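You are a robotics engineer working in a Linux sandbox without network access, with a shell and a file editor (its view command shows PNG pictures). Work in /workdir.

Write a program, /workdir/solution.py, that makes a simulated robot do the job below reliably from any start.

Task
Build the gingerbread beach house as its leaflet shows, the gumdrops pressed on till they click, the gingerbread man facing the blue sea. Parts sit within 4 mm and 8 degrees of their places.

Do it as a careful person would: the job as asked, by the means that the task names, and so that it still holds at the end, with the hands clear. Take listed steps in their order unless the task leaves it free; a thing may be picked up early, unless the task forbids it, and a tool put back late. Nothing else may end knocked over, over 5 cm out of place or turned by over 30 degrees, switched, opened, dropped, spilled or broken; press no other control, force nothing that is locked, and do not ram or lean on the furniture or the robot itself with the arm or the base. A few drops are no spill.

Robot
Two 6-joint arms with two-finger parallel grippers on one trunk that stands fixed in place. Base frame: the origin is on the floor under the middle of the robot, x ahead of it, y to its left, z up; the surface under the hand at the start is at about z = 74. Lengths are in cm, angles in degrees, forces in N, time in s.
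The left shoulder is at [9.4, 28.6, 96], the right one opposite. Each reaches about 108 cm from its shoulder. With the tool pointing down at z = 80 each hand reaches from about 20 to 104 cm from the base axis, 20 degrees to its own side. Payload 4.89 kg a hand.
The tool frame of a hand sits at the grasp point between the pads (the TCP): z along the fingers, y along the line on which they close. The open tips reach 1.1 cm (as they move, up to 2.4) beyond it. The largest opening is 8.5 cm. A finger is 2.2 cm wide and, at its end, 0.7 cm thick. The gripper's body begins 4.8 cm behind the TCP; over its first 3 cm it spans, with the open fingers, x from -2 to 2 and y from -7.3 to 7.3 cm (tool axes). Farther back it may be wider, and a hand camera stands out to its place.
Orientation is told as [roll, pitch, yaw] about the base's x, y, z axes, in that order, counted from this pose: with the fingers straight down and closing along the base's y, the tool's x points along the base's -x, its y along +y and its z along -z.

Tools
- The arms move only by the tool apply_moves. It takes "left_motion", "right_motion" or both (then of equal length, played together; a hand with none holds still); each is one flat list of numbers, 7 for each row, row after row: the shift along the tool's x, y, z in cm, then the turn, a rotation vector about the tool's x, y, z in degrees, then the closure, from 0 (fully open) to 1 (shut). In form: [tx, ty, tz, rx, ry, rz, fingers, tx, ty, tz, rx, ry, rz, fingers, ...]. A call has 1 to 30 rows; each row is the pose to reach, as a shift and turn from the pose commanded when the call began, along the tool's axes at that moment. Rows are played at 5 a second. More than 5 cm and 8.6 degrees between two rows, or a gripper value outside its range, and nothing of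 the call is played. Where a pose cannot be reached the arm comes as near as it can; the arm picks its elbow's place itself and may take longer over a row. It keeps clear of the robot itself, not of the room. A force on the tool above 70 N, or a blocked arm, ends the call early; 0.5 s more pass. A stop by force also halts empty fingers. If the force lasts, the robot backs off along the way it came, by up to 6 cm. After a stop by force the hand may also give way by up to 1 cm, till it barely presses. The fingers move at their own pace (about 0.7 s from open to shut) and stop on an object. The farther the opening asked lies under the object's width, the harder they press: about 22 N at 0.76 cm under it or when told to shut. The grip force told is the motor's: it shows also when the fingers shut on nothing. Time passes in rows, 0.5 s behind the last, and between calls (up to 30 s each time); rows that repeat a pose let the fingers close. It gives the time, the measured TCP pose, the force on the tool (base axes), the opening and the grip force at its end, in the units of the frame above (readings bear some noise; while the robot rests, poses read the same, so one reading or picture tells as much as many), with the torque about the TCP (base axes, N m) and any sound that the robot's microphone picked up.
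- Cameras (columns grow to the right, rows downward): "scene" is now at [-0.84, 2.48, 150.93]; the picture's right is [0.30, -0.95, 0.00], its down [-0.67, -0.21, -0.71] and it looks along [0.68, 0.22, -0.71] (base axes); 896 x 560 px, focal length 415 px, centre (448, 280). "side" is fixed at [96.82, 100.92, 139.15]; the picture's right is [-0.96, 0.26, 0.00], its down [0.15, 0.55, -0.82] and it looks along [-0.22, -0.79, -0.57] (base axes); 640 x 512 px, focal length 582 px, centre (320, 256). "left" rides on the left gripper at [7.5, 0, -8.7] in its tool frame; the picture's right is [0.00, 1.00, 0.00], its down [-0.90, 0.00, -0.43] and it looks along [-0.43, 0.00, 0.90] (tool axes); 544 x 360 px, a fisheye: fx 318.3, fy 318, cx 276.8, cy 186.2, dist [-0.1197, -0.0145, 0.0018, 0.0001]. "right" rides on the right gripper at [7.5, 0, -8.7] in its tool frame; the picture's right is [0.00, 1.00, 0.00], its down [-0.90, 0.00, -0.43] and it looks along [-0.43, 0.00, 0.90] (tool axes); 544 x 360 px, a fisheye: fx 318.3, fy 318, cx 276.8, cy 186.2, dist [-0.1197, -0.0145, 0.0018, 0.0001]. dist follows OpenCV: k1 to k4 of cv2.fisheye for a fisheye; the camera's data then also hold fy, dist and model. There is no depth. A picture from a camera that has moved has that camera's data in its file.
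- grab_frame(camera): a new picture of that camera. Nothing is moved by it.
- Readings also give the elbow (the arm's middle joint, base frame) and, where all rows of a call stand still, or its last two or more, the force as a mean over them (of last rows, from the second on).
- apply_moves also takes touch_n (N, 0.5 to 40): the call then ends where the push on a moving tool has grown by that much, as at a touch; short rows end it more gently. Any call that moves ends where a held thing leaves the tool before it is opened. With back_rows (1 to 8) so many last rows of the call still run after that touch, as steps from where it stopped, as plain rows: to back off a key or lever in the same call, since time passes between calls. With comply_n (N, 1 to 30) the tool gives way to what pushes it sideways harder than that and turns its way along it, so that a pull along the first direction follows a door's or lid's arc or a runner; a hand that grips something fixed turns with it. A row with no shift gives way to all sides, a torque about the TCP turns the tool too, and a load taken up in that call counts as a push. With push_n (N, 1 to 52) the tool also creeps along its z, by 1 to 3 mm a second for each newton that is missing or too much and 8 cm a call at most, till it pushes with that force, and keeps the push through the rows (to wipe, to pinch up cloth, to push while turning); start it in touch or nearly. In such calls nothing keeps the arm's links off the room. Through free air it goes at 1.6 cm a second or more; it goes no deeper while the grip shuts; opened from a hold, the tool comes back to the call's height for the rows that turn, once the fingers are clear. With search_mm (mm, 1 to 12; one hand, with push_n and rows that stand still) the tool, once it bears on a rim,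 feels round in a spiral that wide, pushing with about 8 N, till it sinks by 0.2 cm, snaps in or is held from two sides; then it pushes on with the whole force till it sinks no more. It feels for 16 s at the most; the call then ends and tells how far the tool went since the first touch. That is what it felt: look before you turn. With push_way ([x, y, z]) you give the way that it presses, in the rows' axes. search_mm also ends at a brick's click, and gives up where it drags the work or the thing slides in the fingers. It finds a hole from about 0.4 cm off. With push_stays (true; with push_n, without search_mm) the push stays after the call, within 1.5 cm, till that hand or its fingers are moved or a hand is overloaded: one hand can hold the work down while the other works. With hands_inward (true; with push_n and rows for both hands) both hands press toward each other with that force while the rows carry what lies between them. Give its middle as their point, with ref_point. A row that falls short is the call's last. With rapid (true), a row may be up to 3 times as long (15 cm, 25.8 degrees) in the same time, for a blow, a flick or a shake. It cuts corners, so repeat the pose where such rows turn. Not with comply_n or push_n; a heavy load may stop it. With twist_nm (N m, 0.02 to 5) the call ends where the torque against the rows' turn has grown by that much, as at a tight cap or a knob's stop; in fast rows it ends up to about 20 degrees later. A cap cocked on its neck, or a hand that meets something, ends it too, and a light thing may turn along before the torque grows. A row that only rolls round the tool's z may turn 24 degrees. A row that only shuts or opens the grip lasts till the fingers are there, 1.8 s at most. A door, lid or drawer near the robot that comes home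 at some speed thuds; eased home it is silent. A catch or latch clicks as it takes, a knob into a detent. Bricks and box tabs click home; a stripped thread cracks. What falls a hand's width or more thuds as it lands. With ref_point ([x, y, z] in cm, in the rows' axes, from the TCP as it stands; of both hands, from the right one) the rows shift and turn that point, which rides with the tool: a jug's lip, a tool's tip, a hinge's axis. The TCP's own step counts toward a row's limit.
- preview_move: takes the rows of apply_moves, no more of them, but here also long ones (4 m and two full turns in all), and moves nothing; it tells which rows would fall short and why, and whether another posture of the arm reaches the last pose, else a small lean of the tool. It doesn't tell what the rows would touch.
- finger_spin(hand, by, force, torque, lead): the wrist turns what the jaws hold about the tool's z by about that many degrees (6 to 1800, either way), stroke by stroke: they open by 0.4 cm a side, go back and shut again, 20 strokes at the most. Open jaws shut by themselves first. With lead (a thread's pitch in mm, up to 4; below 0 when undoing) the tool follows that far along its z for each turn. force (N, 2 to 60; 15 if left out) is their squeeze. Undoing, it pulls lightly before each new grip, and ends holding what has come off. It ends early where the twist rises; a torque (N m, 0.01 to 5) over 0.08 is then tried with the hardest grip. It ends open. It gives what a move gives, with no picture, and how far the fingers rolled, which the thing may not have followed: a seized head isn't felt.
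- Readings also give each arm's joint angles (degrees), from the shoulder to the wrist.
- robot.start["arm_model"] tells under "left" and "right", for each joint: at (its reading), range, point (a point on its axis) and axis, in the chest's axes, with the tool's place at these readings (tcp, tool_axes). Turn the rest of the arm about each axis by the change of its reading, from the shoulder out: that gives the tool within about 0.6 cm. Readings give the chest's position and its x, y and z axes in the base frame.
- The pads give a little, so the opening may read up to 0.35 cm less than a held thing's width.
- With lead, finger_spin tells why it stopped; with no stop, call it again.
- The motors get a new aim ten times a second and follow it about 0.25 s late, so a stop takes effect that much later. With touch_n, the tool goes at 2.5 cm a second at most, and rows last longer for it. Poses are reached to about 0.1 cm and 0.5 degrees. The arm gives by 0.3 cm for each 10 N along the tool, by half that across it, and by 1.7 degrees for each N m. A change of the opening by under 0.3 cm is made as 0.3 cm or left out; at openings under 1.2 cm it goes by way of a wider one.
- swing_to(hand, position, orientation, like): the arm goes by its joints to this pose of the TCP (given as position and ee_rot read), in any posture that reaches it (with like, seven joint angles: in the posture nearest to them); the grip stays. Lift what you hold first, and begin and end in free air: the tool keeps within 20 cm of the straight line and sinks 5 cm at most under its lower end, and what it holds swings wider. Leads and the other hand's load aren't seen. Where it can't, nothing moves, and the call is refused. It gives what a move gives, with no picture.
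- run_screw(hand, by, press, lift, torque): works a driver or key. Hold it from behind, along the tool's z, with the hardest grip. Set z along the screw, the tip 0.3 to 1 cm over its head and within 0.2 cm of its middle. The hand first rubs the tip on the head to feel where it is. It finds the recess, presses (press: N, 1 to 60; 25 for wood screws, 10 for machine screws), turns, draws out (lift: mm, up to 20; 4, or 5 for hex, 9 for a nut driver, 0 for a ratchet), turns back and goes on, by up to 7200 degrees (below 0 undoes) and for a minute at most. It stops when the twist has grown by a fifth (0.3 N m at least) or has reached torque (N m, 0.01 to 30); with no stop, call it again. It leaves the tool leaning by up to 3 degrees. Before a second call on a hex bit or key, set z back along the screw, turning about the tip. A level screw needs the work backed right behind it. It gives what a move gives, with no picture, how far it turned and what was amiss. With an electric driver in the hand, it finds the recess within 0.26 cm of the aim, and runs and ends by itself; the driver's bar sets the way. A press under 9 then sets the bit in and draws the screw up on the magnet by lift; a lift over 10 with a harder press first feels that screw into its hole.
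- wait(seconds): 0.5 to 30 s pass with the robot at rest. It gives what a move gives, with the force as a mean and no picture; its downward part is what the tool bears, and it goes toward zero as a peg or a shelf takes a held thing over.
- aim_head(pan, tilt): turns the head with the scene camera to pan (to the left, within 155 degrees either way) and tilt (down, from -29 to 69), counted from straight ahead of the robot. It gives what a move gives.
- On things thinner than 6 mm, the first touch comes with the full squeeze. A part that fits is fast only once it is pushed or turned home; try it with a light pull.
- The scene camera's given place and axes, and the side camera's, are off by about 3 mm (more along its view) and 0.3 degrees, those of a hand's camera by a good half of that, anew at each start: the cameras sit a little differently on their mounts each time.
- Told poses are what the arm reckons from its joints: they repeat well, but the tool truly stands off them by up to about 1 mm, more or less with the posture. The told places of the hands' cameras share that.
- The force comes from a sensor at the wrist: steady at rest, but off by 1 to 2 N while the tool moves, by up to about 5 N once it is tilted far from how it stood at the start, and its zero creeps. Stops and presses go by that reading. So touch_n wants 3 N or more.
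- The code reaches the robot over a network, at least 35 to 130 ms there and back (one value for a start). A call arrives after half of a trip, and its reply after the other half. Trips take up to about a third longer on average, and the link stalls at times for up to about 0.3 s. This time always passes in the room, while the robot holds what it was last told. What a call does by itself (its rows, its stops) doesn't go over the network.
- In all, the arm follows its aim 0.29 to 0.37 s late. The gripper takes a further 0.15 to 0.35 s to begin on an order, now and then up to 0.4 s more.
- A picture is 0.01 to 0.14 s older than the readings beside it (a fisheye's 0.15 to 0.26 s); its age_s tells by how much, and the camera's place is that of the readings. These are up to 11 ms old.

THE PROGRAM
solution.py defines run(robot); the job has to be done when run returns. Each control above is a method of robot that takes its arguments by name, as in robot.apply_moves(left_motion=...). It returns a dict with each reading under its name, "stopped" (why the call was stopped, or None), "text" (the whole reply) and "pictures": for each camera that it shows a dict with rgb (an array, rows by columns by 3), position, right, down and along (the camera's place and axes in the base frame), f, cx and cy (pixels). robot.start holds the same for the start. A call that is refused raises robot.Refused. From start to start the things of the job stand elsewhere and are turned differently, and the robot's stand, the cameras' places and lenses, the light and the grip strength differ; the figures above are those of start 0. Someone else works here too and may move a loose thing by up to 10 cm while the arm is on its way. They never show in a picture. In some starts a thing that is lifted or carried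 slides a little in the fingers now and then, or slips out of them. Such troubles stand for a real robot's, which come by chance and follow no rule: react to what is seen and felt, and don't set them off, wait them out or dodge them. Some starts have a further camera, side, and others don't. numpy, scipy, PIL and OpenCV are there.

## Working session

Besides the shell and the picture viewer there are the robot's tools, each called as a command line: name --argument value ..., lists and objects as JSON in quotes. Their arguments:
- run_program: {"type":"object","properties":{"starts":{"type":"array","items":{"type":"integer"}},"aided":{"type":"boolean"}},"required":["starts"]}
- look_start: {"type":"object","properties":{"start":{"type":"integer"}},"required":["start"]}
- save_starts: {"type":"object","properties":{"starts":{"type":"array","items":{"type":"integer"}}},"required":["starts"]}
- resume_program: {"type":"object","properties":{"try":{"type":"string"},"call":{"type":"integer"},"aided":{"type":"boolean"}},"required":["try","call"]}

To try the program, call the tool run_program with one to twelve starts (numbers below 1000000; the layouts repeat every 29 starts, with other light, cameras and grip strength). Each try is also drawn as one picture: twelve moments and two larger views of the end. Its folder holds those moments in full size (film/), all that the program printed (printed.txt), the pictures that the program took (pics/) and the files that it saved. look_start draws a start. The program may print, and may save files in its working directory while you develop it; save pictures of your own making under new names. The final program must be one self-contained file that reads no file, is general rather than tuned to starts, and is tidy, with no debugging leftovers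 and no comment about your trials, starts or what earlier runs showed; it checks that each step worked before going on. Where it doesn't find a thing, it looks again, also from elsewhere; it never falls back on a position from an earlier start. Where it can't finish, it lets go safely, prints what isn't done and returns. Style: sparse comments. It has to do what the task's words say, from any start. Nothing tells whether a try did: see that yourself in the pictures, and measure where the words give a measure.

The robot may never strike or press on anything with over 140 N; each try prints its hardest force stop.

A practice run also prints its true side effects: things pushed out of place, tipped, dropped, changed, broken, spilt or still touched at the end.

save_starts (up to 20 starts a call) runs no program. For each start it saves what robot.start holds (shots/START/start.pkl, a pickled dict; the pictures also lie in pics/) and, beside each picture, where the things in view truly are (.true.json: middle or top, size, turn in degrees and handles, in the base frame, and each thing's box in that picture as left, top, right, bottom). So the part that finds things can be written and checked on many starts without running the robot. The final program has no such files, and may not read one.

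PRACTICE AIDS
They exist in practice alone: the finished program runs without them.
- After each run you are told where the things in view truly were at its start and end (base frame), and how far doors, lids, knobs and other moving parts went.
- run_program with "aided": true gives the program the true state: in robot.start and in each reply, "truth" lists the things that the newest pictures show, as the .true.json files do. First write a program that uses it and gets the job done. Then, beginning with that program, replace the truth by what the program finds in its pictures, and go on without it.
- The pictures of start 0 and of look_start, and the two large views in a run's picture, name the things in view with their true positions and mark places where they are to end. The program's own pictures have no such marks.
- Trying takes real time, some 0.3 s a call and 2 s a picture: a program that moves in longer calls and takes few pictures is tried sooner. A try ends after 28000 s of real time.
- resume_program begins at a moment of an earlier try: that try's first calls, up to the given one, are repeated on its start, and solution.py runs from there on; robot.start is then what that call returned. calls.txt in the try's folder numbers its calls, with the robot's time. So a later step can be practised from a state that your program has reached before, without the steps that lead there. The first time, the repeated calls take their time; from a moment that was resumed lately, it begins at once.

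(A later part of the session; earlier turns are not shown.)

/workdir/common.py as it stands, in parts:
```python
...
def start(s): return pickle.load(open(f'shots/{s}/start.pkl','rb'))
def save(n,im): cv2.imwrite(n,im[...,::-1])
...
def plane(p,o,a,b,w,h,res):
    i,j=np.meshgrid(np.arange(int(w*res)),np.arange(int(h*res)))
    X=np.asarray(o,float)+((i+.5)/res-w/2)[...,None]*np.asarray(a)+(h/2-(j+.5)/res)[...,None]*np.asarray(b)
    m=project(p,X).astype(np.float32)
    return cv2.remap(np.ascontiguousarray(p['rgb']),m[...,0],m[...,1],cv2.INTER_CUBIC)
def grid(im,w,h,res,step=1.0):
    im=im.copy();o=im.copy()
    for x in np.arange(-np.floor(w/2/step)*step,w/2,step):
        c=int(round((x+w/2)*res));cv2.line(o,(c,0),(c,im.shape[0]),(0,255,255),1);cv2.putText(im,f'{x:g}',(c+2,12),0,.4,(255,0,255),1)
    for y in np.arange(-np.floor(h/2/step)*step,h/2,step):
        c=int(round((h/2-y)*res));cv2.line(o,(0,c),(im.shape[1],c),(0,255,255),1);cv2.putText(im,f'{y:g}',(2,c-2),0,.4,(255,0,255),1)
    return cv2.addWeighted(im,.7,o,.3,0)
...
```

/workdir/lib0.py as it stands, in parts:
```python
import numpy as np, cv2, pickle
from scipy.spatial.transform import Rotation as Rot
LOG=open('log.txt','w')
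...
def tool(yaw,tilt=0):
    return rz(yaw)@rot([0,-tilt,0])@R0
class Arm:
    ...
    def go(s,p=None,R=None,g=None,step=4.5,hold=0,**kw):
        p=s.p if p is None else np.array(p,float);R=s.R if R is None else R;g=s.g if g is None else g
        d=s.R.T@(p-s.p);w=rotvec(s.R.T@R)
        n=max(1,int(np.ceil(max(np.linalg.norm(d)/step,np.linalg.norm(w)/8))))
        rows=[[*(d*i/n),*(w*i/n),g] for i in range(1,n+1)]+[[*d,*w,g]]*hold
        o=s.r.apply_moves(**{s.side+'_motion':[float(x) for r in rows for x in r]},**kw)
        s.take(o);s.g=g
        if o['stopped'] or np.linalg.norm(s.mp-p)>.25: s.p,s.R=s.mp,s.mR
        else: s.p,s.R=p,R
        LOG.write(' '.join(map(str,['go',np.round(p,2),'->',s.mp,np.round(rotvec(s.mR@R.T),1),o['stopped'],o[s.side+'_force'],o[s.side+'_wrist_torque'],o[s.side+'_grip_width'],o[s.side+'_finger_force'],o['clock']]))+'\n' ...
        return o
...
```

```bash
cd /workdir; d=runs/006_start3; grep ^go $d/log.txt | tail -28| cut -c1-175; stat -c '%y %n' $d/pics/* | sort | awk 'NR%14==1'; python3 - <<'E'
from common import *
P=pickle.load(open('runs/006_start3/P.pkl','rb'))
for i,p in enumerate(P): print(i,p[4],p[5],end=' | ')
up=lambda i,f=1.7:cv2.resize(P[i][0]['rgb'][::-1,::-1],None,fx=f,fy=f,interpolation=cv2.INTER_CUBIC)
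def sheet(n,ids,f=1.7,c=2): save(n,np.vstack([np.hstack([up(i,f) for i in ids[k:k+c]]) for k in range(0,len(ids),c)]))
ix=lambda t:[i for i,p in enumerate(P) if p[4].startswith(t)]
sheet('v/a.png',ix('top')+ix('trunk')+[ix('stilt')[2]],1.15,3)
sheet('v/b.png',[5,9,13,15,16,17]+ix('stilt show')+ix('man show')+ix('gable show'),1.15,3)
E
```

```text
go [96.77 47.29 89.15] -> [96.79 47.38 89.19] [-0.3 -0.2 -0. ] None [0.6, -0.2, -0.2] [0.03, 0.06, 0.01] 2.19 0.1 172.6
go [96.77 47.29 99.35] -> [96.71 47.37 99.36] [-0.3 -0.2 -0. ] None [0.4, -0.6, 0.5] [0.06, 0.05, 0.03] 2.19 0.2 173.9
go [61.3   3.   99.43] -> [61.27  2.96 99.49] [ 0.1 -0.2  0.2] None [-0.1, 0.3, 0.0] [-0.03, -0.02, 0.01] 3.0 0.1 177.3
go [61.3   3.   91.93] -> [61.33  2.98 91.91] [ 0.  -0.1  0.3] None [0.0, 0.6, 0.2] [-0.09, -0.02, 0.0] 3.0 0.1 178.8
go [61.3   3.   86.93] -> [61.38  2.98 89.36] [ 0.  -0.1  0.3] None [0.4, -0.2, 0.5] [0.03, 0.04, 0.01] 3.0 0.0 180.7
go [61.3   3.   86.93] -> [61.39  2.97 89.54] [-0.1 -0.2  0.3] None [-0.2, 0.2, 3.9] [0.0, -0.03, 0.0] 0.43 31.3 182.2
go [61.3   3.   91.93] -> [61.27  3.04 91.75] [-0.1 -0.2 -0.2] None [-0.3, -0.3, -0.4] [0.05, -0.06, 0.0] 0.43 30.9 183.8
go [ 61.3    3.   102.43] -> [ 61.27   3.02 102.26] [-0.1 -0.2 -0.2] None [-0.4, 0.2, -0.4] [-0.01, -0.07, -0.01] 0.43 31.1 185.2
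go [ 55.96  17.93 112.43] -> [ 56.    17.99 112.26] [ 0.   0.1 -0.2] None [-0.2, 0.1, -0.1] [0.01, -0.05, 0.01] 0.43 31.9 187.4
go [ 61.3    3.   102.43] -> [ 61.29   2.96 102.19] [ 0.   0.1 -0.3] None [-0.2, 0.2, -0.1] [-0.02, -0.04, 0.0] 0.43 31.8 189.2
go [61.3   3.   91.93] -> [61.29  3.09 91.71] [ 0.   0.1 -0.3] None [0.0, -0.1, 0.1] [0.04, -0.02, 0.02] 0.43 31.2 190.5
go [61.3   3.   86.93] -> [61.3   2.98 89.52] [ 0.   0.1 -0.3] stopped in row 4 (left hand): the force on the tool changed by as much as was asked; the commanded pose now lies
go [61.3   2.98 89.52] -> [61.3   2.98 89.52] [0. 0. 0.] None [-0.2, -0.4, 0.5] [0.07, -0.04, 0.0] 3.0 0.2 194.5
go [61.3   3.   91.93] -> [61.25  3.07 91.87] [-0.   0.1  0.3] None [-0.2, -0.1, 0.0] [0.01, -0.03, -0.01] 3.0 0.1 195.4
go [61.3   3.   99.43] -> [61.24  3.03 99.44] [-0.   0.1  0.3] None [0.1, 0.2, -0.6] [-0.01, 0.0, -0.01] 3.0 0.1 196.5
go [68.    9.8  99.43] -> [67.99  9.87 99.41] [-0.1  0.2  0.2] None [0.0, -0.2, -0.4] [0.03, -0.04, -0.01] 3.0 0.1 197.8
go [68.    9.8  82.83] -> [67.98  9.85 82.84] [-0.   0.1  0.2] None [-0.1, 0.4, 0.3] [-0.05, -0.04, 0.01] 3.0 0.0 199.8
go [68.    9.8  77.83] -> [67.97  9.82 77.82] [-0.   0.1  0.2] None [-0.3, 0.0, 0.8] [0.01, -0.06, 0.02] 3.0 0.1 202.6
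go [68.    9.8  77.83] -> [67.97  9.81 77.85] [-0.   0.1  0.2] None [-0.6, -0.1, 1.4] [0.01, -0.11, 0.0] 1.4 35.1 204.7
go [68.    9.8  82.83] -> [67.97  9.83 82.8 ] [-0.   0.1  0.2] None [-0.3, -0.1, -0.2] [0.01, -0.06, -0.02] 1.35 35.1 206.7
go [ 68.     9.8  102.43] -> [ 67.92   9.84 102.51] [-0.1 -0.1  0.2] None [-0.4, -0.3, -0.3] [0.05, -0.07, -0.01] 1.35 35.1 208.5
go [ 55.96  17.93 105.43] -> [ 55.88  17.98 105.37] [-0.1 -0.1  0.2] None [-0.1, -0.1, 0.4] [0.02, -0.05, -0.02] 1.35 34.7 210.4
go [ 68.     9.8  102.43] -> [ 67.94   9.86 102.39] [-0.1 -0.1  0.2] None [-0.5, -0.1, 0.4] [0.01, -0.09, -0.01] 1.35 34.5 212.1
go [68.    9.8  82.83] -> [68.    9.82 82.84] [ 0.  -0.1  0.2] None [-0.3, -0.7, 0.0] [0.11, -0.06, 0.0] 1.35 35.0 213.8
go [68.    9.8  77.83] -> [67.99  9.84 77.86] [-0.1 -0.1  0.2] None [-0.5, 0.0, 1.2] [0.0, -0.06, 0.02] 1.35 34.7 216.5
go [68.    9.8  77.83] -> [67.99  9.84 77.86] [-0.1 -0.1  0.2] None [0.0, -0.2, 0.7] [0.03, -0.02, 0.01] 2.97 0.0 218.2
go [68.    9.8  82.83] -> [67.96  9.82 82.8 ] [-0.1 -0.1  0.2] None [-0.5, -0.4, -0.2] [0.06, -0.07, -0.02] 2.97 0.1 219.3
go [68.    9.8  99.43] -> [67.92  9.87 99.43] [-0.1 -0.1  0.3] None [-0.1, -0.1, -0.2] [0.02, -0.04, -0.01] 2.97 0.1 220.9
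1970-01-01 00:00:00.000000000 +0000 runs/006_start3/pics/000_left.json
1970-01-01 00:00:00.000000000 +0000 runs/006_start3/pics/014_left.json
1970-01-01 00:00:00.000000000 +0000 runs/006_start3/pics/028_left.json
1970-01-01 00:00:00.000000000 +0000 runs/006_start3/pics/043_right.json
1970-01-01 00:00:00.000000000 +0000 runs/006_start3/pics/074_left.json
1970-01-01 00:00:00.000000000 +0000 runs/006_start3/pics/104_right.json
1970-01-01 00:00:00.000000000 +0000 runs/006_start3/pics/141_left.json
0 cal 8.53 | 1 cal 8.53 | 2 cal 8.53 | 3 cal 8.53 | 4 cal 8.53 | 5 g8.5 8.53 | 6 g8.5 8.53 | 7 g6 6.05 | 8 g6 6.05 | 9 g3 3.05 | 10 g3 3.05 | 11 g1.4 1.43 | 12 g1.4 1.43 | 13 g0 0.0 | 14 g0 0.0 | 15 gside 0.0 | 16 gside 0.0 | 17 gfront 0.0 | 18 stilt pre 3.0 | 19 stilt grip 1.4 | 20 stilt up 1.4 | 21 stilt show 1.4 | 22 stilt show 1.4 | 23 man pre 2.24 | 24 man grip 0.0 | 25 man up 0.0 | 26 man show 0.0 | 27 man show 0.0 | 28 surf pre 2.19 | 29 surf grip 0.51 | 30 surf up 0.51 | 31 surf show 0.51 | 32 gable pre 2.19 | 33 gable grip 0.41 | 34 gable up 0.41 | 35 gable show 0.41 | 36 gable show 0.41 | 37 trunk pre 3.0 | 38 trunk grip 0.43 | 39 trunk up 0.43 | 40 trunk show 0.43 | 41 top pre 3.0 | 42 top grip 1.4 | 43 top up 1.35 | 44 top show 1.35 | 
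```

View /workdir/v/a.png

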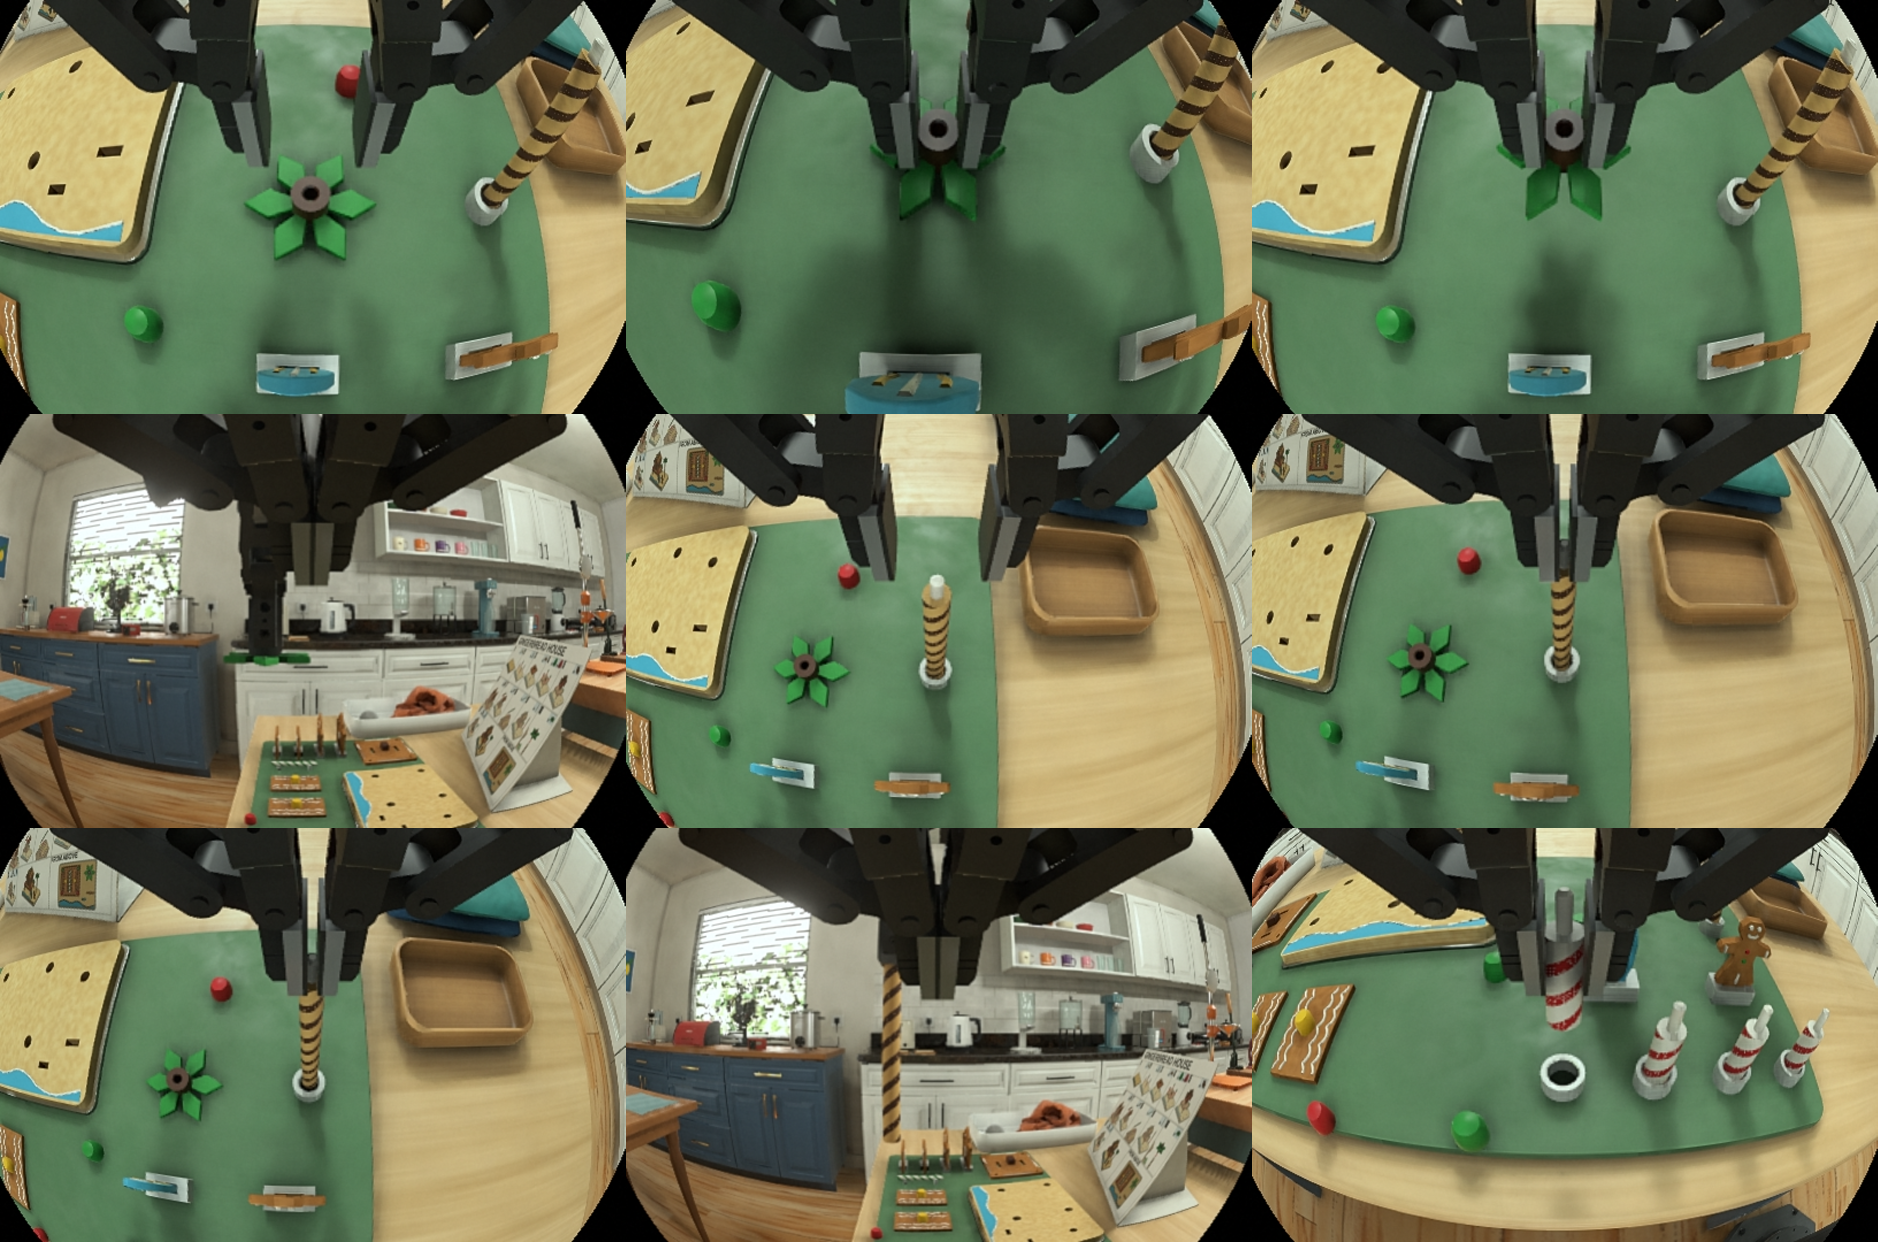

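View /workdir/v/b.png

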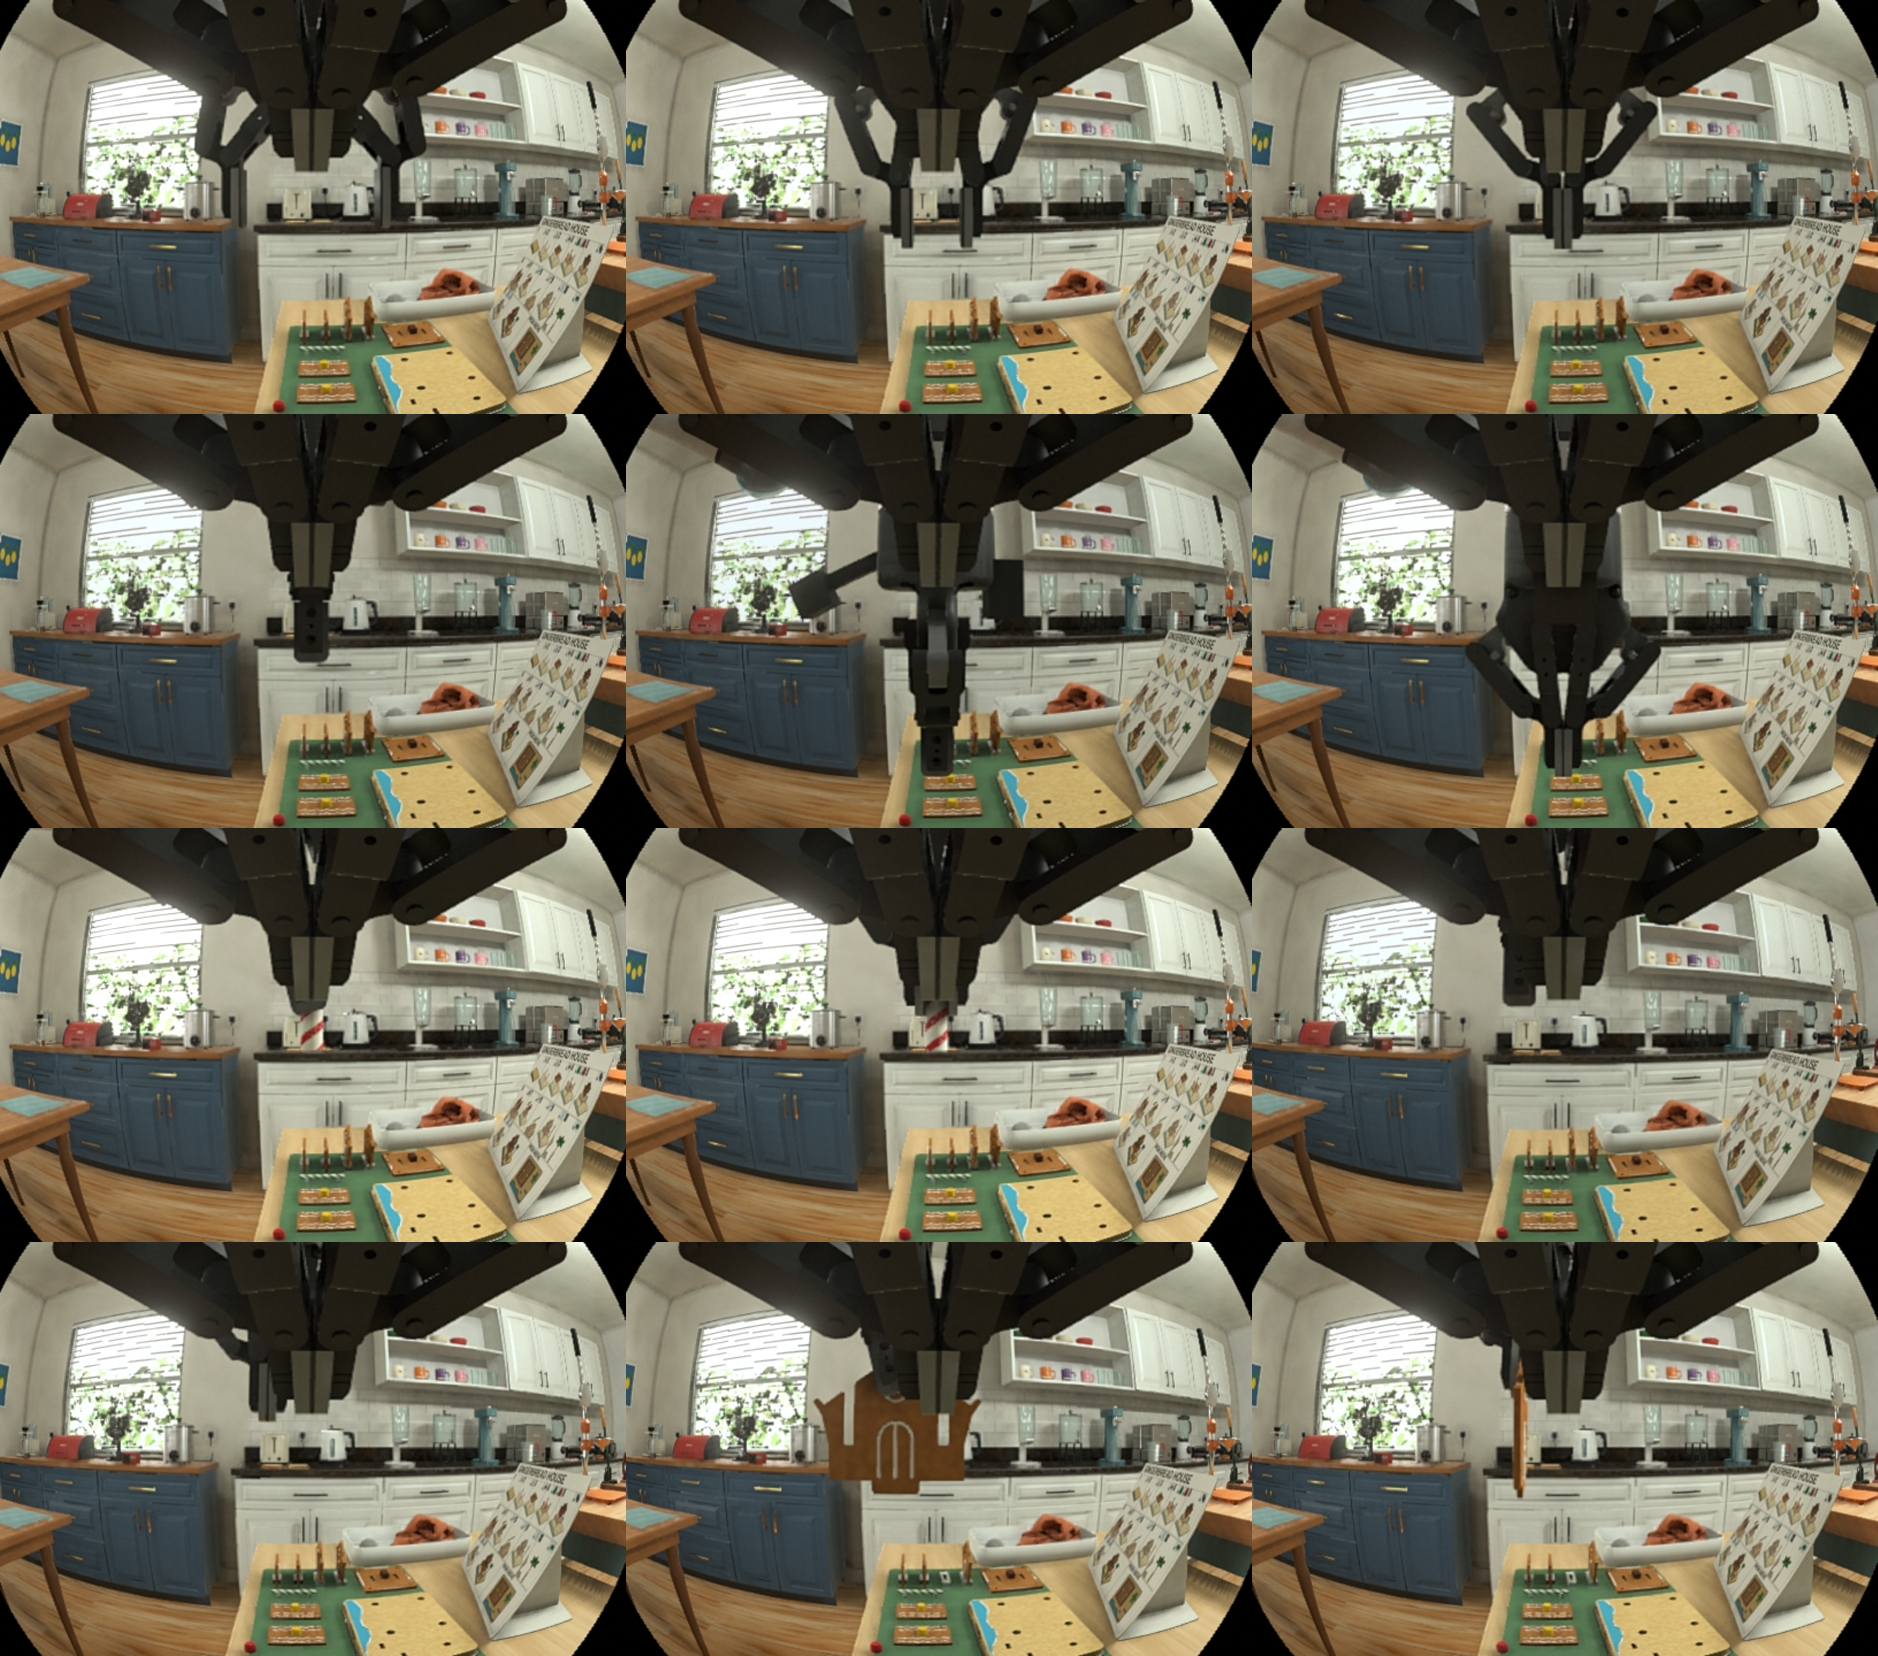

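```bash
cd /workdir; cat > a5.py <<'E'
from common import *
P=pickle.load(open('runs/006_start3/P.pkl','rb'))
def pl(i,o,a,b,w,h,res):
    p,_,mp,mR,*_=P[i];im=plane(p,mp+mR@o,mR@a,mR@b,w,h,res);im=(255*(im/255.)**.55).astype(np.uint8);return grid(im,w,h,res)
X,Y,Zt=np.eye(3)
A=pl(16,[0,0,-5],-X,-Zt,22,18,34);B=pl(17,[0,0,-5],Y,-Zt,22,18,34)
C=pl(9,[0,0,-2],Y,-Zt,22,12,34);D=pl(5,[0,0,-2],Y,-Zt,22,12,34)
p,_,mp,mR,*_=P[35]
E=grid(plane(p,mp+mR@[0,0,2.43]-[0,0,1.8]-mR[:,1]*.3*np.sign((mp-p['position'])@mR[:,1]),V,Z,13.6,11,55),13.6,11,55)
p,_,mp,mR,*_=P[44]
F=grid(plane(p,mp+mR@[0,0,2.43],V,Z,13.6,11,55),13.6,11,55)
save('v/a.png',np.vstack([np.hstack([A,B]),np.hstack([C,D]),np.hstack([E,F])]))
E
python3 a5.py
```

```text
(no output)
```

View /workdir/v/a.png

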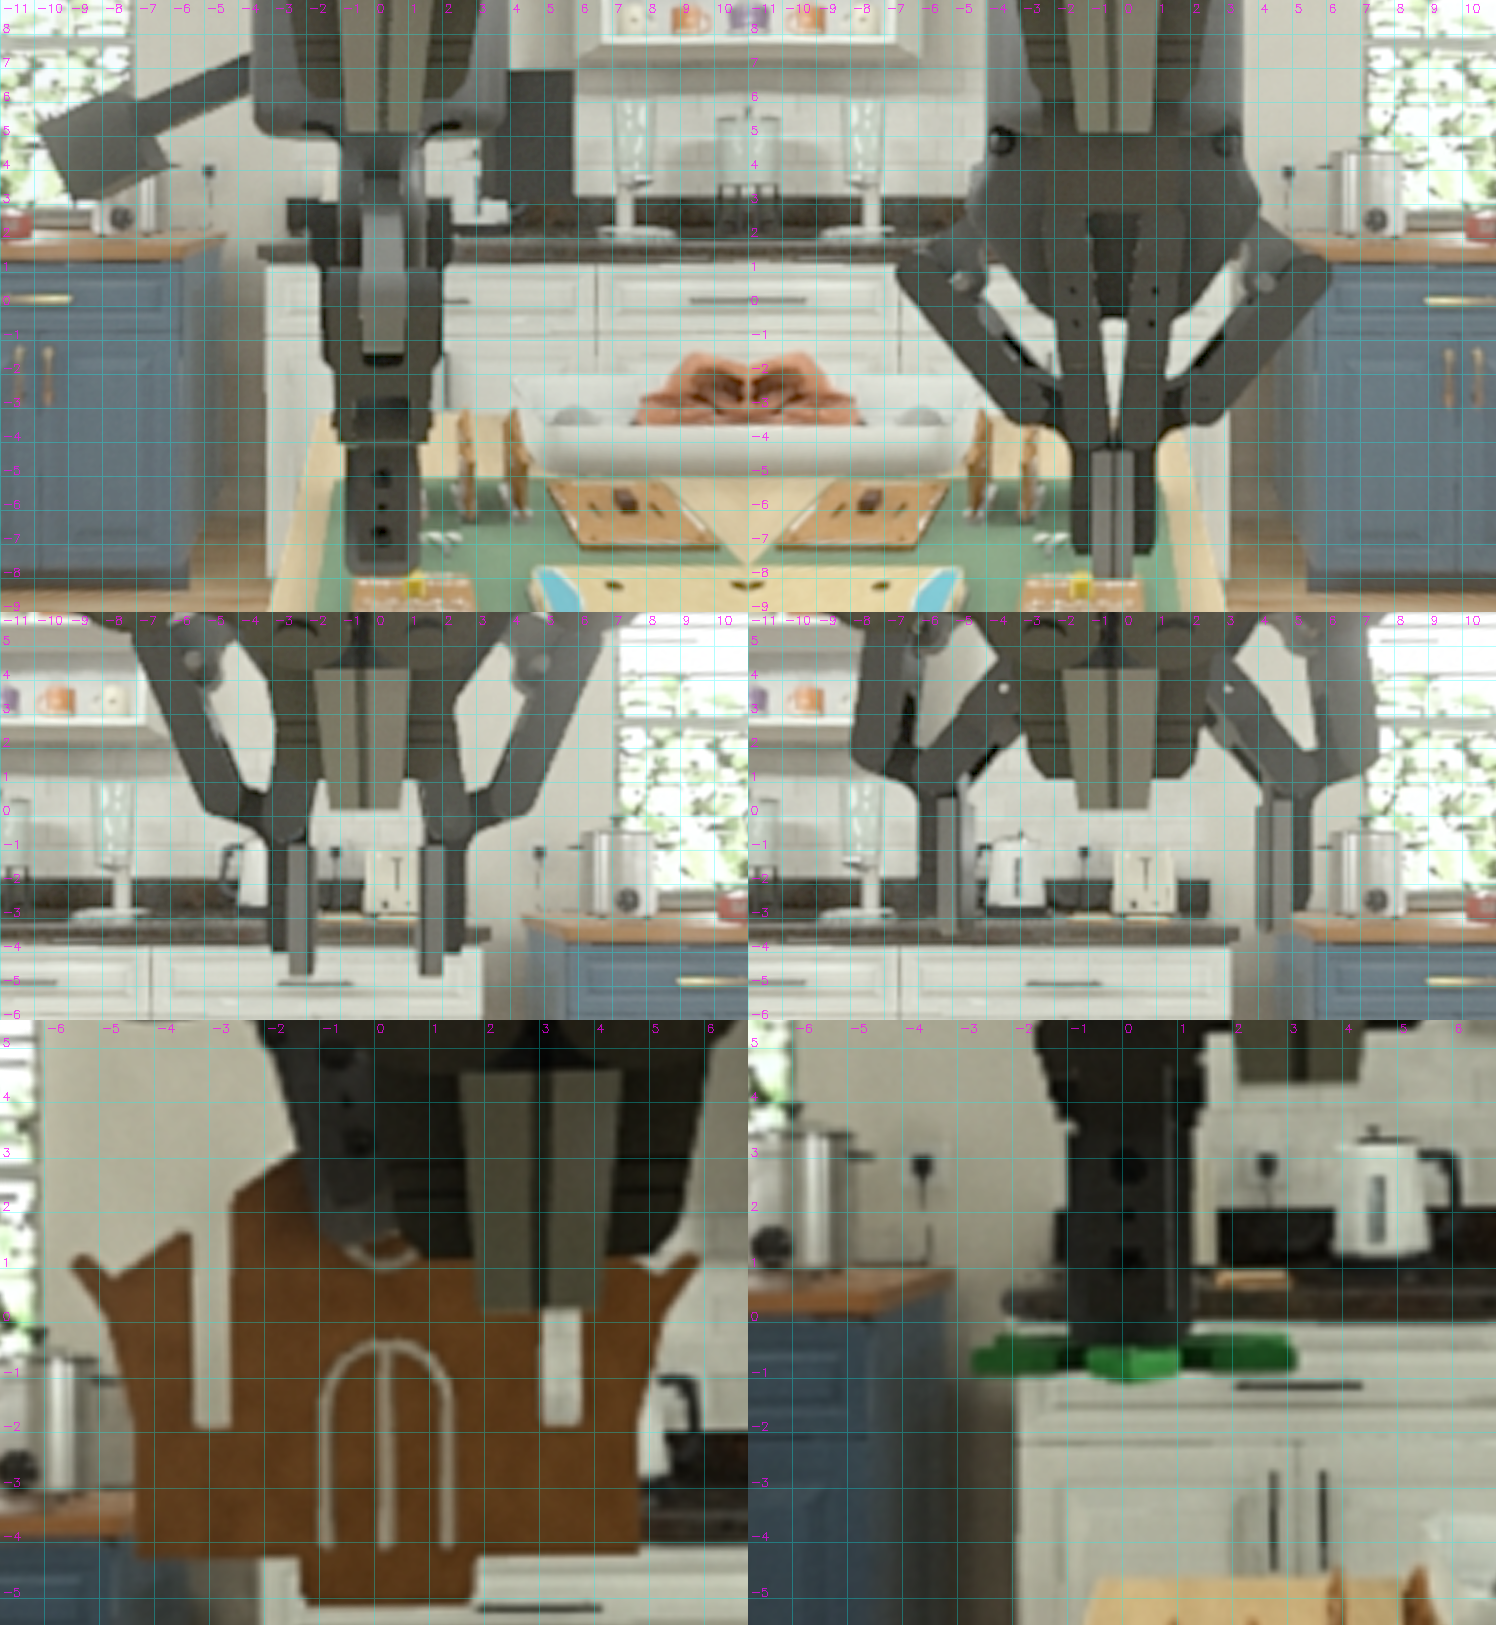

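```bash
cd /workdir; python3 - <<'E'
s=open('lib0.py').read()
s=s.replace("        o=s.r.apply_moves(","        t0=time.time();o=s.r.apply_moves(").replace("import numpy as np,","import time, numpy as np,")
s=s.replace("o['clock']]))","o['clock'],round(time.time()-t0,1),{k:v for k,v in o.items() if 'sound' in k or 'hear' in k or 'mic' in k}]))")
open('lib0.py','w').write(s)
E
cat lib0.py > solution.py; cat >> solution.py <<'E'
def run(robot):
    L=Arm(robot);Q=Arm(robot,'right')
    LOG.write(time.ctime()+'\n')
    def snap(c='left',tag=''):
        t=time.time();o=robot.grab_frame(camera=c);LOG.write(f'pic {time.time()-t:.1f}\n');return o
    def tip(c,y,t,g=None,**k):
        R=tool(y,t);return L.go(np.array(c)-2.43*R[:,2],R,g,**k)
    cl=lambda w:1-w/8.5
    top=[t for t in robot.start['truth'] if t['name']=='palm top'][0]
    mode={68.0:0,69.1:1,75.2:2}[top['centre'][0]]
    c=np.array([*top['centre'][:2],[75.7,75.7,75.4][mode]])
    Q.go([40,-40,110])
    tip(c+[0,0,25],-45,0,cl(3));tip(c+[0,0,5],-45,0,hold=2);snap()
    tip(c,-45,0,step=2,touch_n=6)
    o=tip(c,-45,0,[1,cl(1.25),cl(1.25)][mode],hold=3);LOG.write(o['text']+'\n');snap()
    o=tip(c+[0,0,5],-45,0);snap()
    o=tip(c+[0,0,.1],-45,0);o=L.go(g=cl(3),hold=2);tip(c+[0,0,8],-45,0)
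    LOG.write(time.ctime()+'\n')
E
```

```text
(no output)
```

run_program --starts '[3,2,4]' --aided true

```text
start 3: the program ran to its end; ended at 19 s after 12 calls; force stops 0; side effects: gb leaves broken; picture: runs/007_start3/film.png
truly, at the start (base frame, cm): candy stilt middle [59.9, 22.8, 77.9], turned -135.0 degrees; candy stilt middle [56.5, 19.4, 77.9], turned -135.0 degrees; candy stilt middle [53.1, 16.1, 77.9], turned -135.0 degrees; candy stilt middle [49.7, 12.7, 77.9], turned -135.0 degrees; gingerbread deck middle [106.3, 36.5, 76.0], turned -135.0 degrees; gingerbread gable middle [100.5, 44.5, 79.8], turned -135.0 degrees; gingerbread wall middle [94.0, 51.0, 77.6], turned -135.0 degrees; gingerbread roof middle [81.9, 40.3, 75.8], turned -135.0 degrees; gingerbread gable middle [97.2, 47.7, 79.8], turned -135.0 degrees; gingerbread wall middle [90.7, 54.2, 77.6], turned -135.0 degrees; gingerbread roof middle [75.4, 33.8, 75.8], turned -135.0 degrees; ridge candy middle [87.1, 45.5, 76.2], turned -135.0 degrees; palm trunk middle [61.3, 3.0, 81.6], turned -135.0 degrees; palm top middle [68.0, 9.8, 75.6], turned -135.0 degrees; cookie surfboard middle [62.6, 15.9, 78.6], turned -135.0 degrees; gingerbread man middle [56.4, 9.8, 78.3], turned -135.0 degrees
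truly, at the end (base frame, cm): candy stilt middle [59.9, 22.8, 77.9], turned -135.0 degrees; candy stilt middle [56.5, 19.4, 77.9], turned -135.0 degrees; candy stilt middle [53.1, 16.1, 77.9], turned -135.0 degrees; candy stilt middle [49.7, 12.7, 77.9], turned -135.0 degrees; gingerbread deck middle [106.3, 36.5, 76.0], turned -135.0 degrees; gingerbread gable middle [100.5, 44.5, 79.8], turned -135.0 degrees; gingerbread wall middle [94.0, 51.0, 77.6], turned -135.0 degrees; gingerbread roof middle [81.9, 40.3, 75.8], turned -135.0 degrees; gingerbread gable middle [97.2, 47.7, 79.8], turned -135.0 degrees; gingerbread wall middle [90.7, 54.2, 77.6], turned -135.0 degrees; gingerbread roof middle [75.4, 33.8, 75.8], turned -135.0 degrees; ridge candy middle [87.1, 45.5, 76.2], turned -135.0 degrees; palm trunk middle [61.3, 3.0, 81.6], turned -135.0 degrees; palm top middle [68.0, 9.7, 75.6], turned -135.0 degrees; cookie surfboard middle [62.6, 15.9, 78.6], turned -135.0 degrees; gingerbread man middle [56.4, 9.8, 78.3], turned -135.0 degrees

start 2: the program ran to its end; ended at 17 s after 12 calls; force stops 0; side effects: none; picture: runs/007_start2/film.png
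truly, at the start (base frame, cm): candy stilt middle [59.9, 22.8, 77.9], turned -135.0 degrees; candy stilt middle [56.5, 19.4, 77.9], turned -135.0 degrees; candy stilt middle [53.1, 16.1, 77.9], turned -135.0 degrees; candy stilt middle [49.7, 12.7, 77.9], turned -135.0 degrees; gingerbread deck middle [106.4, 34.2, 76.0], turned -49.0 degrees; gingerbread gable middle [100.5, 44.5, 79.8], turned -135.0 degrees; gingerbread wall middle [94.0, 51.0, 77.6], turned -135.0 degrees; gingerbread roof middle [83.3, 39.3, 75.8], turned -24.0 degrees; gingerbread gable middle [97.2, 47.7, 79.8], turned -135.0 degrees; gingerbread wall middle [90.7, 54.2, 77.6], turned -135.0 degrees; gingerbread roof middle [75.4, 33.8, 75.8], turned -135.0 degrees; ridge candy middle [87.1, 45.5, 76.2], turned -135.0 degrees; palm trunk middle [61.3, 3.0, 81.6], turned -135.0 degrees; palm top middle [69.1, -3.7, 75.6], turned 58.0 degrees; cookie surfboard middle [62.6, 15.9, 78.6], turned -135.0 degrees; gingerbread man middle [56.4, 9.8, 78.3], turned -135.0 degrees
truly, at the end (base frame, cm): candy stilt middle [59.9, 22.8, 77.9], turned -135.0 degrees; candy stilt middle [56.5, 19.4, 77.9], turned -135.0 degrees; candy stilt middle [53.1, 16.1, 77.9], turned -135.0 degrees; candy stilt middle [49.7, 12.7, 77.9], turned -135.0 degrees; gingerbread deck middle [106.4, 34.2, 76.0], turned -49.0 degrees; gingerbread gable middle [100.5, 44.5, 79.8], turned -135.0 degrees; gingerbread wall middle [94.0, 51.0, 77.6], turned -135.0 degrees; gingerbread roof middle [83.3, 39.3, 75.8], turned -24.0 degrees; gingerbread gable middle [97.2, 47.7, 79.8], turned -135.0 degrees; gingerbread wall middle [90.7, 54.2, 77.6], turned -135.0 degrees; gingerbread roof middle [75.4, 33.8, 75.8], turned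 -135.0 degrees; ridge candy middle [87.1, 45.5, 76.2], turned -135.0 degrees; palm trunk middle [61.3, 3.0, 81.6], turned -135.0 degrees; palm top middle [69.1, -3.6, 75.6], turned 59.0 degrees; cookie surfboard middle [62.6, 15.9, 78.6], turned -135.0 degrees; gingerbread man middle [56.4, 9.8, 78.3], turned -135.0 degrees

start 4: the program ran to its end; ended at 19 s after 12 calls; force stops 0; side effects: none; picture: runs/007_start4/film.png
truly, at the start (base frame, cm): candy stilt middle [59.9, 22.8, 77.9], turned -135.0 degrees; candy stilt middle [56.5, 19.4, 77.9], turned -135.0 degrees; candy stilt middle [53.1, 16.1, 77.9], turned -135.0 degrees; candy stilt middle [49.7, 12.7, 77.9], turned -135.0 degrees; gingerbread deck middle [109.4, 34.6, 76.0], turned 24.0 degrees; gingerbread gable middle [100.5, 44.5, 79.8], turned -135.0 degrees; gingerbread wall middle [94.0, 51.0, 77.6], turned -135.0 degrees; gingerbread roof middle [77.2, 44.7, 75.8], turned -38.0 degrees; gingerbread gable middle [97.2, 47.7, 79.8], turned -135.0 degrees; gingerbread wall middle [90.7, 54.2, 77.6], turned -135.0 degrees; gingerbread roof middle [75.4, 33.8, 75.8], turned -135.0 degrees; ridge candy middle [87.1, 45.5, 76.2], turned -135.0 degrees; palm trunk middle [61.3, 3.0, 81.6], turned -135.0 degrees; palm top middle [75.2, 3.1, 75.6], turned 95.0 degrees; cookie surfboard middle [62.6, 15.9, 78.6], turned -135.0 degrees; gingerbread man middle [56.4, 9.8, 78.3], turned -135.0 degrees
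truly, at the end (base frame, cm): candy stilt middle [59.9, 22.8, 77.9], turned -135.0 degrees; candy stilt middle [56.5, 19.4, 77.9], turned -135.0 degrees; candy stilt middle [53.1, 16.1, 77.9], turned -135.0 degrees; candy stilt middle [49.7, 12.7, 77.9], turned -135.0 degrees; gingerbread deck middle [109.4, 34.6, 76.0], turned 24.0 degrees; gingerbread gable middle [100.5, 44.5, 79.8], turned -135.0 degrees; gingerbread wall middle [94.0, 51.0, 77.6], turned -135.0 degrees; gingerbread roof middle [77.2, 44.7, 75.8], turned -38.0 degrees; gingerbread gable middle [97.2, 47.7, 79.8], turned -135.0 degrees; gingerbread wall middle [90.7, 54.2, 77.6], turned -135.0 degrees; gingerbread roof middle [75.4, 33.8, 75.8], turned -135.0 degrees; ridge candy middle [87.1, 45.5, 76.2], turned -135.0 degrees; palm trunk middle [61.3, 3.0, 81.6], turned -135.0 degrees; palm top middle [75.2, 3.0, 75.6], turned 95.0 degrees; cookie surfboard middle [62.6, 15.9, 78.6], turned -135.0 degrees; gingerbread man middle [56.4, 9.8, 78.3], turned -135.0 degrees
```

```bash
cd /workdir; for d in $(ls -d runs/*|tail -3); do echo $d; grep -v -E "^(left|right|chest|head|clock)" $d/log.txt | cut -c1-220; done
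```

```text
runs/007_start2
Tue Dec 29 06:02:48 2026
go [ 40. -40. 110.] -> [ 40.02 -39.99 109.93] [ 0.2 -0.2  0. ] None [-0.4, 0.1, 0.1] [0.02, 0.01, 0.0] 8.51 0.0 2.3 2.0 {}
go [ 69.1   -3.7  103.13] -> [ 69.12  -3.77 103.08] [0. 0. 0.] None [0.4, -0.3, 0.4] [0.02, 0.07, 0.01] 3.04 0.0 5.0 2.3 {}
go [69.1  -3.7  83.13] -> [69.14 -3.71 83.11] [0. 0. 0.] None [0.3, -0.1, -0.2] [0.02, 0.05, 0.02] 3.04 0.1 7.1 2.3 {}
pic 1.0
go [69.1  -3.7  78.13] -> [69.12 -3.69 78.12] [0. 0. 0.] None [0.0, 0.0, 0.0] [0.01, 0.0, 0.01] 3.04 0.1 9.9 2.4 {}
go [69.1  -3.7  78.13] -> [69.12 -3.69 78.12] [0. 0. 0.] None [0.1, -0.1, 0.0] [0.03, 0.01, 0.02] 1.63 13.7 11.8 5.4 {}
pic 1.2
go [69.1  -3.7  83.13] -> [69.1  -3.69 83.08] [0.1 0.1 0. ] None [0.1, -0.5, -0.7] [0.08, 0.02, -0.01] 1.63 13.3 13.0 2.4 {}
pic 0.9
go [69.1  -3.7  78.23] -> [69.11 -3.63 78.17] [0. 0. 0.] None [0.3, 0.1, -0.1] [-0.03, 0.04, 0.02] 1.63 12.9 14.2 1.6 {}
go [69.1  -3.7  78.23] -> [69.11 -3.62 78.18] [0. 0. 0.] None [0.4, 0.0, -0.1] [-0.01, 0.06, 0.02] 3.0 0.1 16.0 3.8 {}
go [69.1  -3.7  86.13] -> [69.13 -3.68 86.07] [0. 0. 0.] None [0.3, -0.1, -0.4] [0.01, 0.04, 0.0] 3.0 0.1 17.1 1.1 {}
Tue Dec 29 06:03:15 2026
runs/007_start3
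Tue Dec 29 06:02:49 2026
go [ 40. -40. 110.] -> [ 39.96 -39.98 109.91] [ 0.2 -0.1  0. ] None [0.1, 0.1, -0.2] [-0.01, 0.03, 0.0] 8.53 0.0 2.8 2.5 {}
go [ 68.     9.8  103.13] -> [ 67.95   9.8  103.14] [-0.2 -0.1  0.1] None [-0.2, 0.5, -0.2] [-0.07, -0.02, 0.0] 3.05 0.1 6.4 3.2 {}
go [68.    9.8  83.13] -> [68.02  9.81 83.1 ] [-0.1 -0.   0.2] None [-0.6, -0.2, 0.1] [0.03, -0.07, 0.02] 3.05 0.0 9.4 3.1 {}
pic 1.0
go [68.    9.8  78.13] -> [68.    9.79 78.14] [-0.1 -0.   0.2] None [-0.3, -0.2, 0.1] [0.03, -0.05, 0.01] 3.05 0.1 12.2 2.4 {}
go [68.    9.8  78.13] -> [68.    9.79 78.14] [-0.1 -0.   0.2] None [-0.6, 0.1, 0.7] [-0.01, -0.08, 0.01] 1.4 34.7 14.1 5.0 {}
pic 1.1
go [68.    9.8  83.13] -> [67.98  9.79 83.11] [-0.1 -0.   0.2] None [-0.2, -0.4, 0.0] [0.07, -0.03, -0.02] 1.35 34.9 15.3 2.4 {}
pic 0.9
go [68.    9.8  78.23] -> [68.01  9.77 78.27] [-0.2 -0.1  0.2] None [0.1, 0.0, 0.8] [0.0, 0.01, 0.01] 1.35 34.7 16.5 1.7 {}
go [68.    9.8  78.23] -> [68.02  9.78 78.18] [-0.1 -0.   0.2] None [-0.2, 0.0, 0.3] [0.01, -0.03, 0.01] 2.97 0.0 18.3 3.7 {}
go [68.    9.8  86.13] -> [67.99  9.78 86.16] [-0.2 -0.1  0.2] None [0.2, 0.1, -0.5] [-0.02, 0.03, -0.01] 2.97 0.2 19.4 1.3 {}
Tue Dec 29 06:03:17 2026
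runs/007_start4
Tue Dec 29 06:02:48 2026
go [ 40. -40. 110.] -> [ 40.   -40.   109.97] [ 0.3 -0.1  0. ] None [0.7, 0.4, -1.5] [-0.03, 0.1, -0.03] 8.51 0.1 2.5 2.3 {}
go [ 75.2    3.1  102.83] -> [ 75.21   3.19 102.89] [-0.1 -0.   0.1] None [-0.7, 0.1, 0.1] [-0.02, -0.09, 0.0] 2.97 0.1 6.5 3.6 {}
go [75.2   3.1  82.83] -> [75.18  3.05 82.9 ] [-0.1 -0.   0.1] None [-0.4, 0.2, -0.4] [-0.02, -0.03, 0.01] 2.97 0.1 9.4 3.0 {}
pic 1.0
go [75.2   3.1  77.83] -> [75.18  3.04 77.9 ] [-0.1 -0.   0.1] None [0.0, 0.0, 0.6] [0.01, 0.01, 0.03] 2.97 0.1 12.1 2.3 {}
go [75.2   3.1  77.83] -> [75.18  3.04 77.88] [-0.1 -0.   0.1] None [-0.3, -0.2, 0.5] [0.03, -0.02, 0.03] 1.68 13.7 14.1 5.0 {}
pic 0.9
go [75.2   3.1  82.83] -> [75.18  3.04 82.85] [-0.1 -0.   0.1] None [-0.6, -0.1, -0.6] [0.02, -0.07, 0.0] 1.68 13.1 15.2 2.1 {}
pic 0.8
go [75.2   3.1  77.93] -> [75.18  3.06 77.95] [-0.1 -0.   0.1] None [-0.3, 0.6, 0.0] [-0.09, -0.02, 0.03] 1.68 13.0 16.3 1.5 {}
go [75.2   3.1  77.93] -> [75.18  3.06 77.94] [-0.1 -0.   0.1] None [-0.5, 0.4, 0.1] [-0.05, -0.06, 0.03] 3.05 0.1 17.9 2.9 {}
go [75.2   3.1  85.83] -> [75.21  3.06 85.89] [-0.2 -0.1  0.1] None [-0.1, 0.0, -0.6] [0.02, -0.02, -0.01] 3.05 0.0 19.0 1.2 {}
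Tue Dec 29 06:03:15 2026
```

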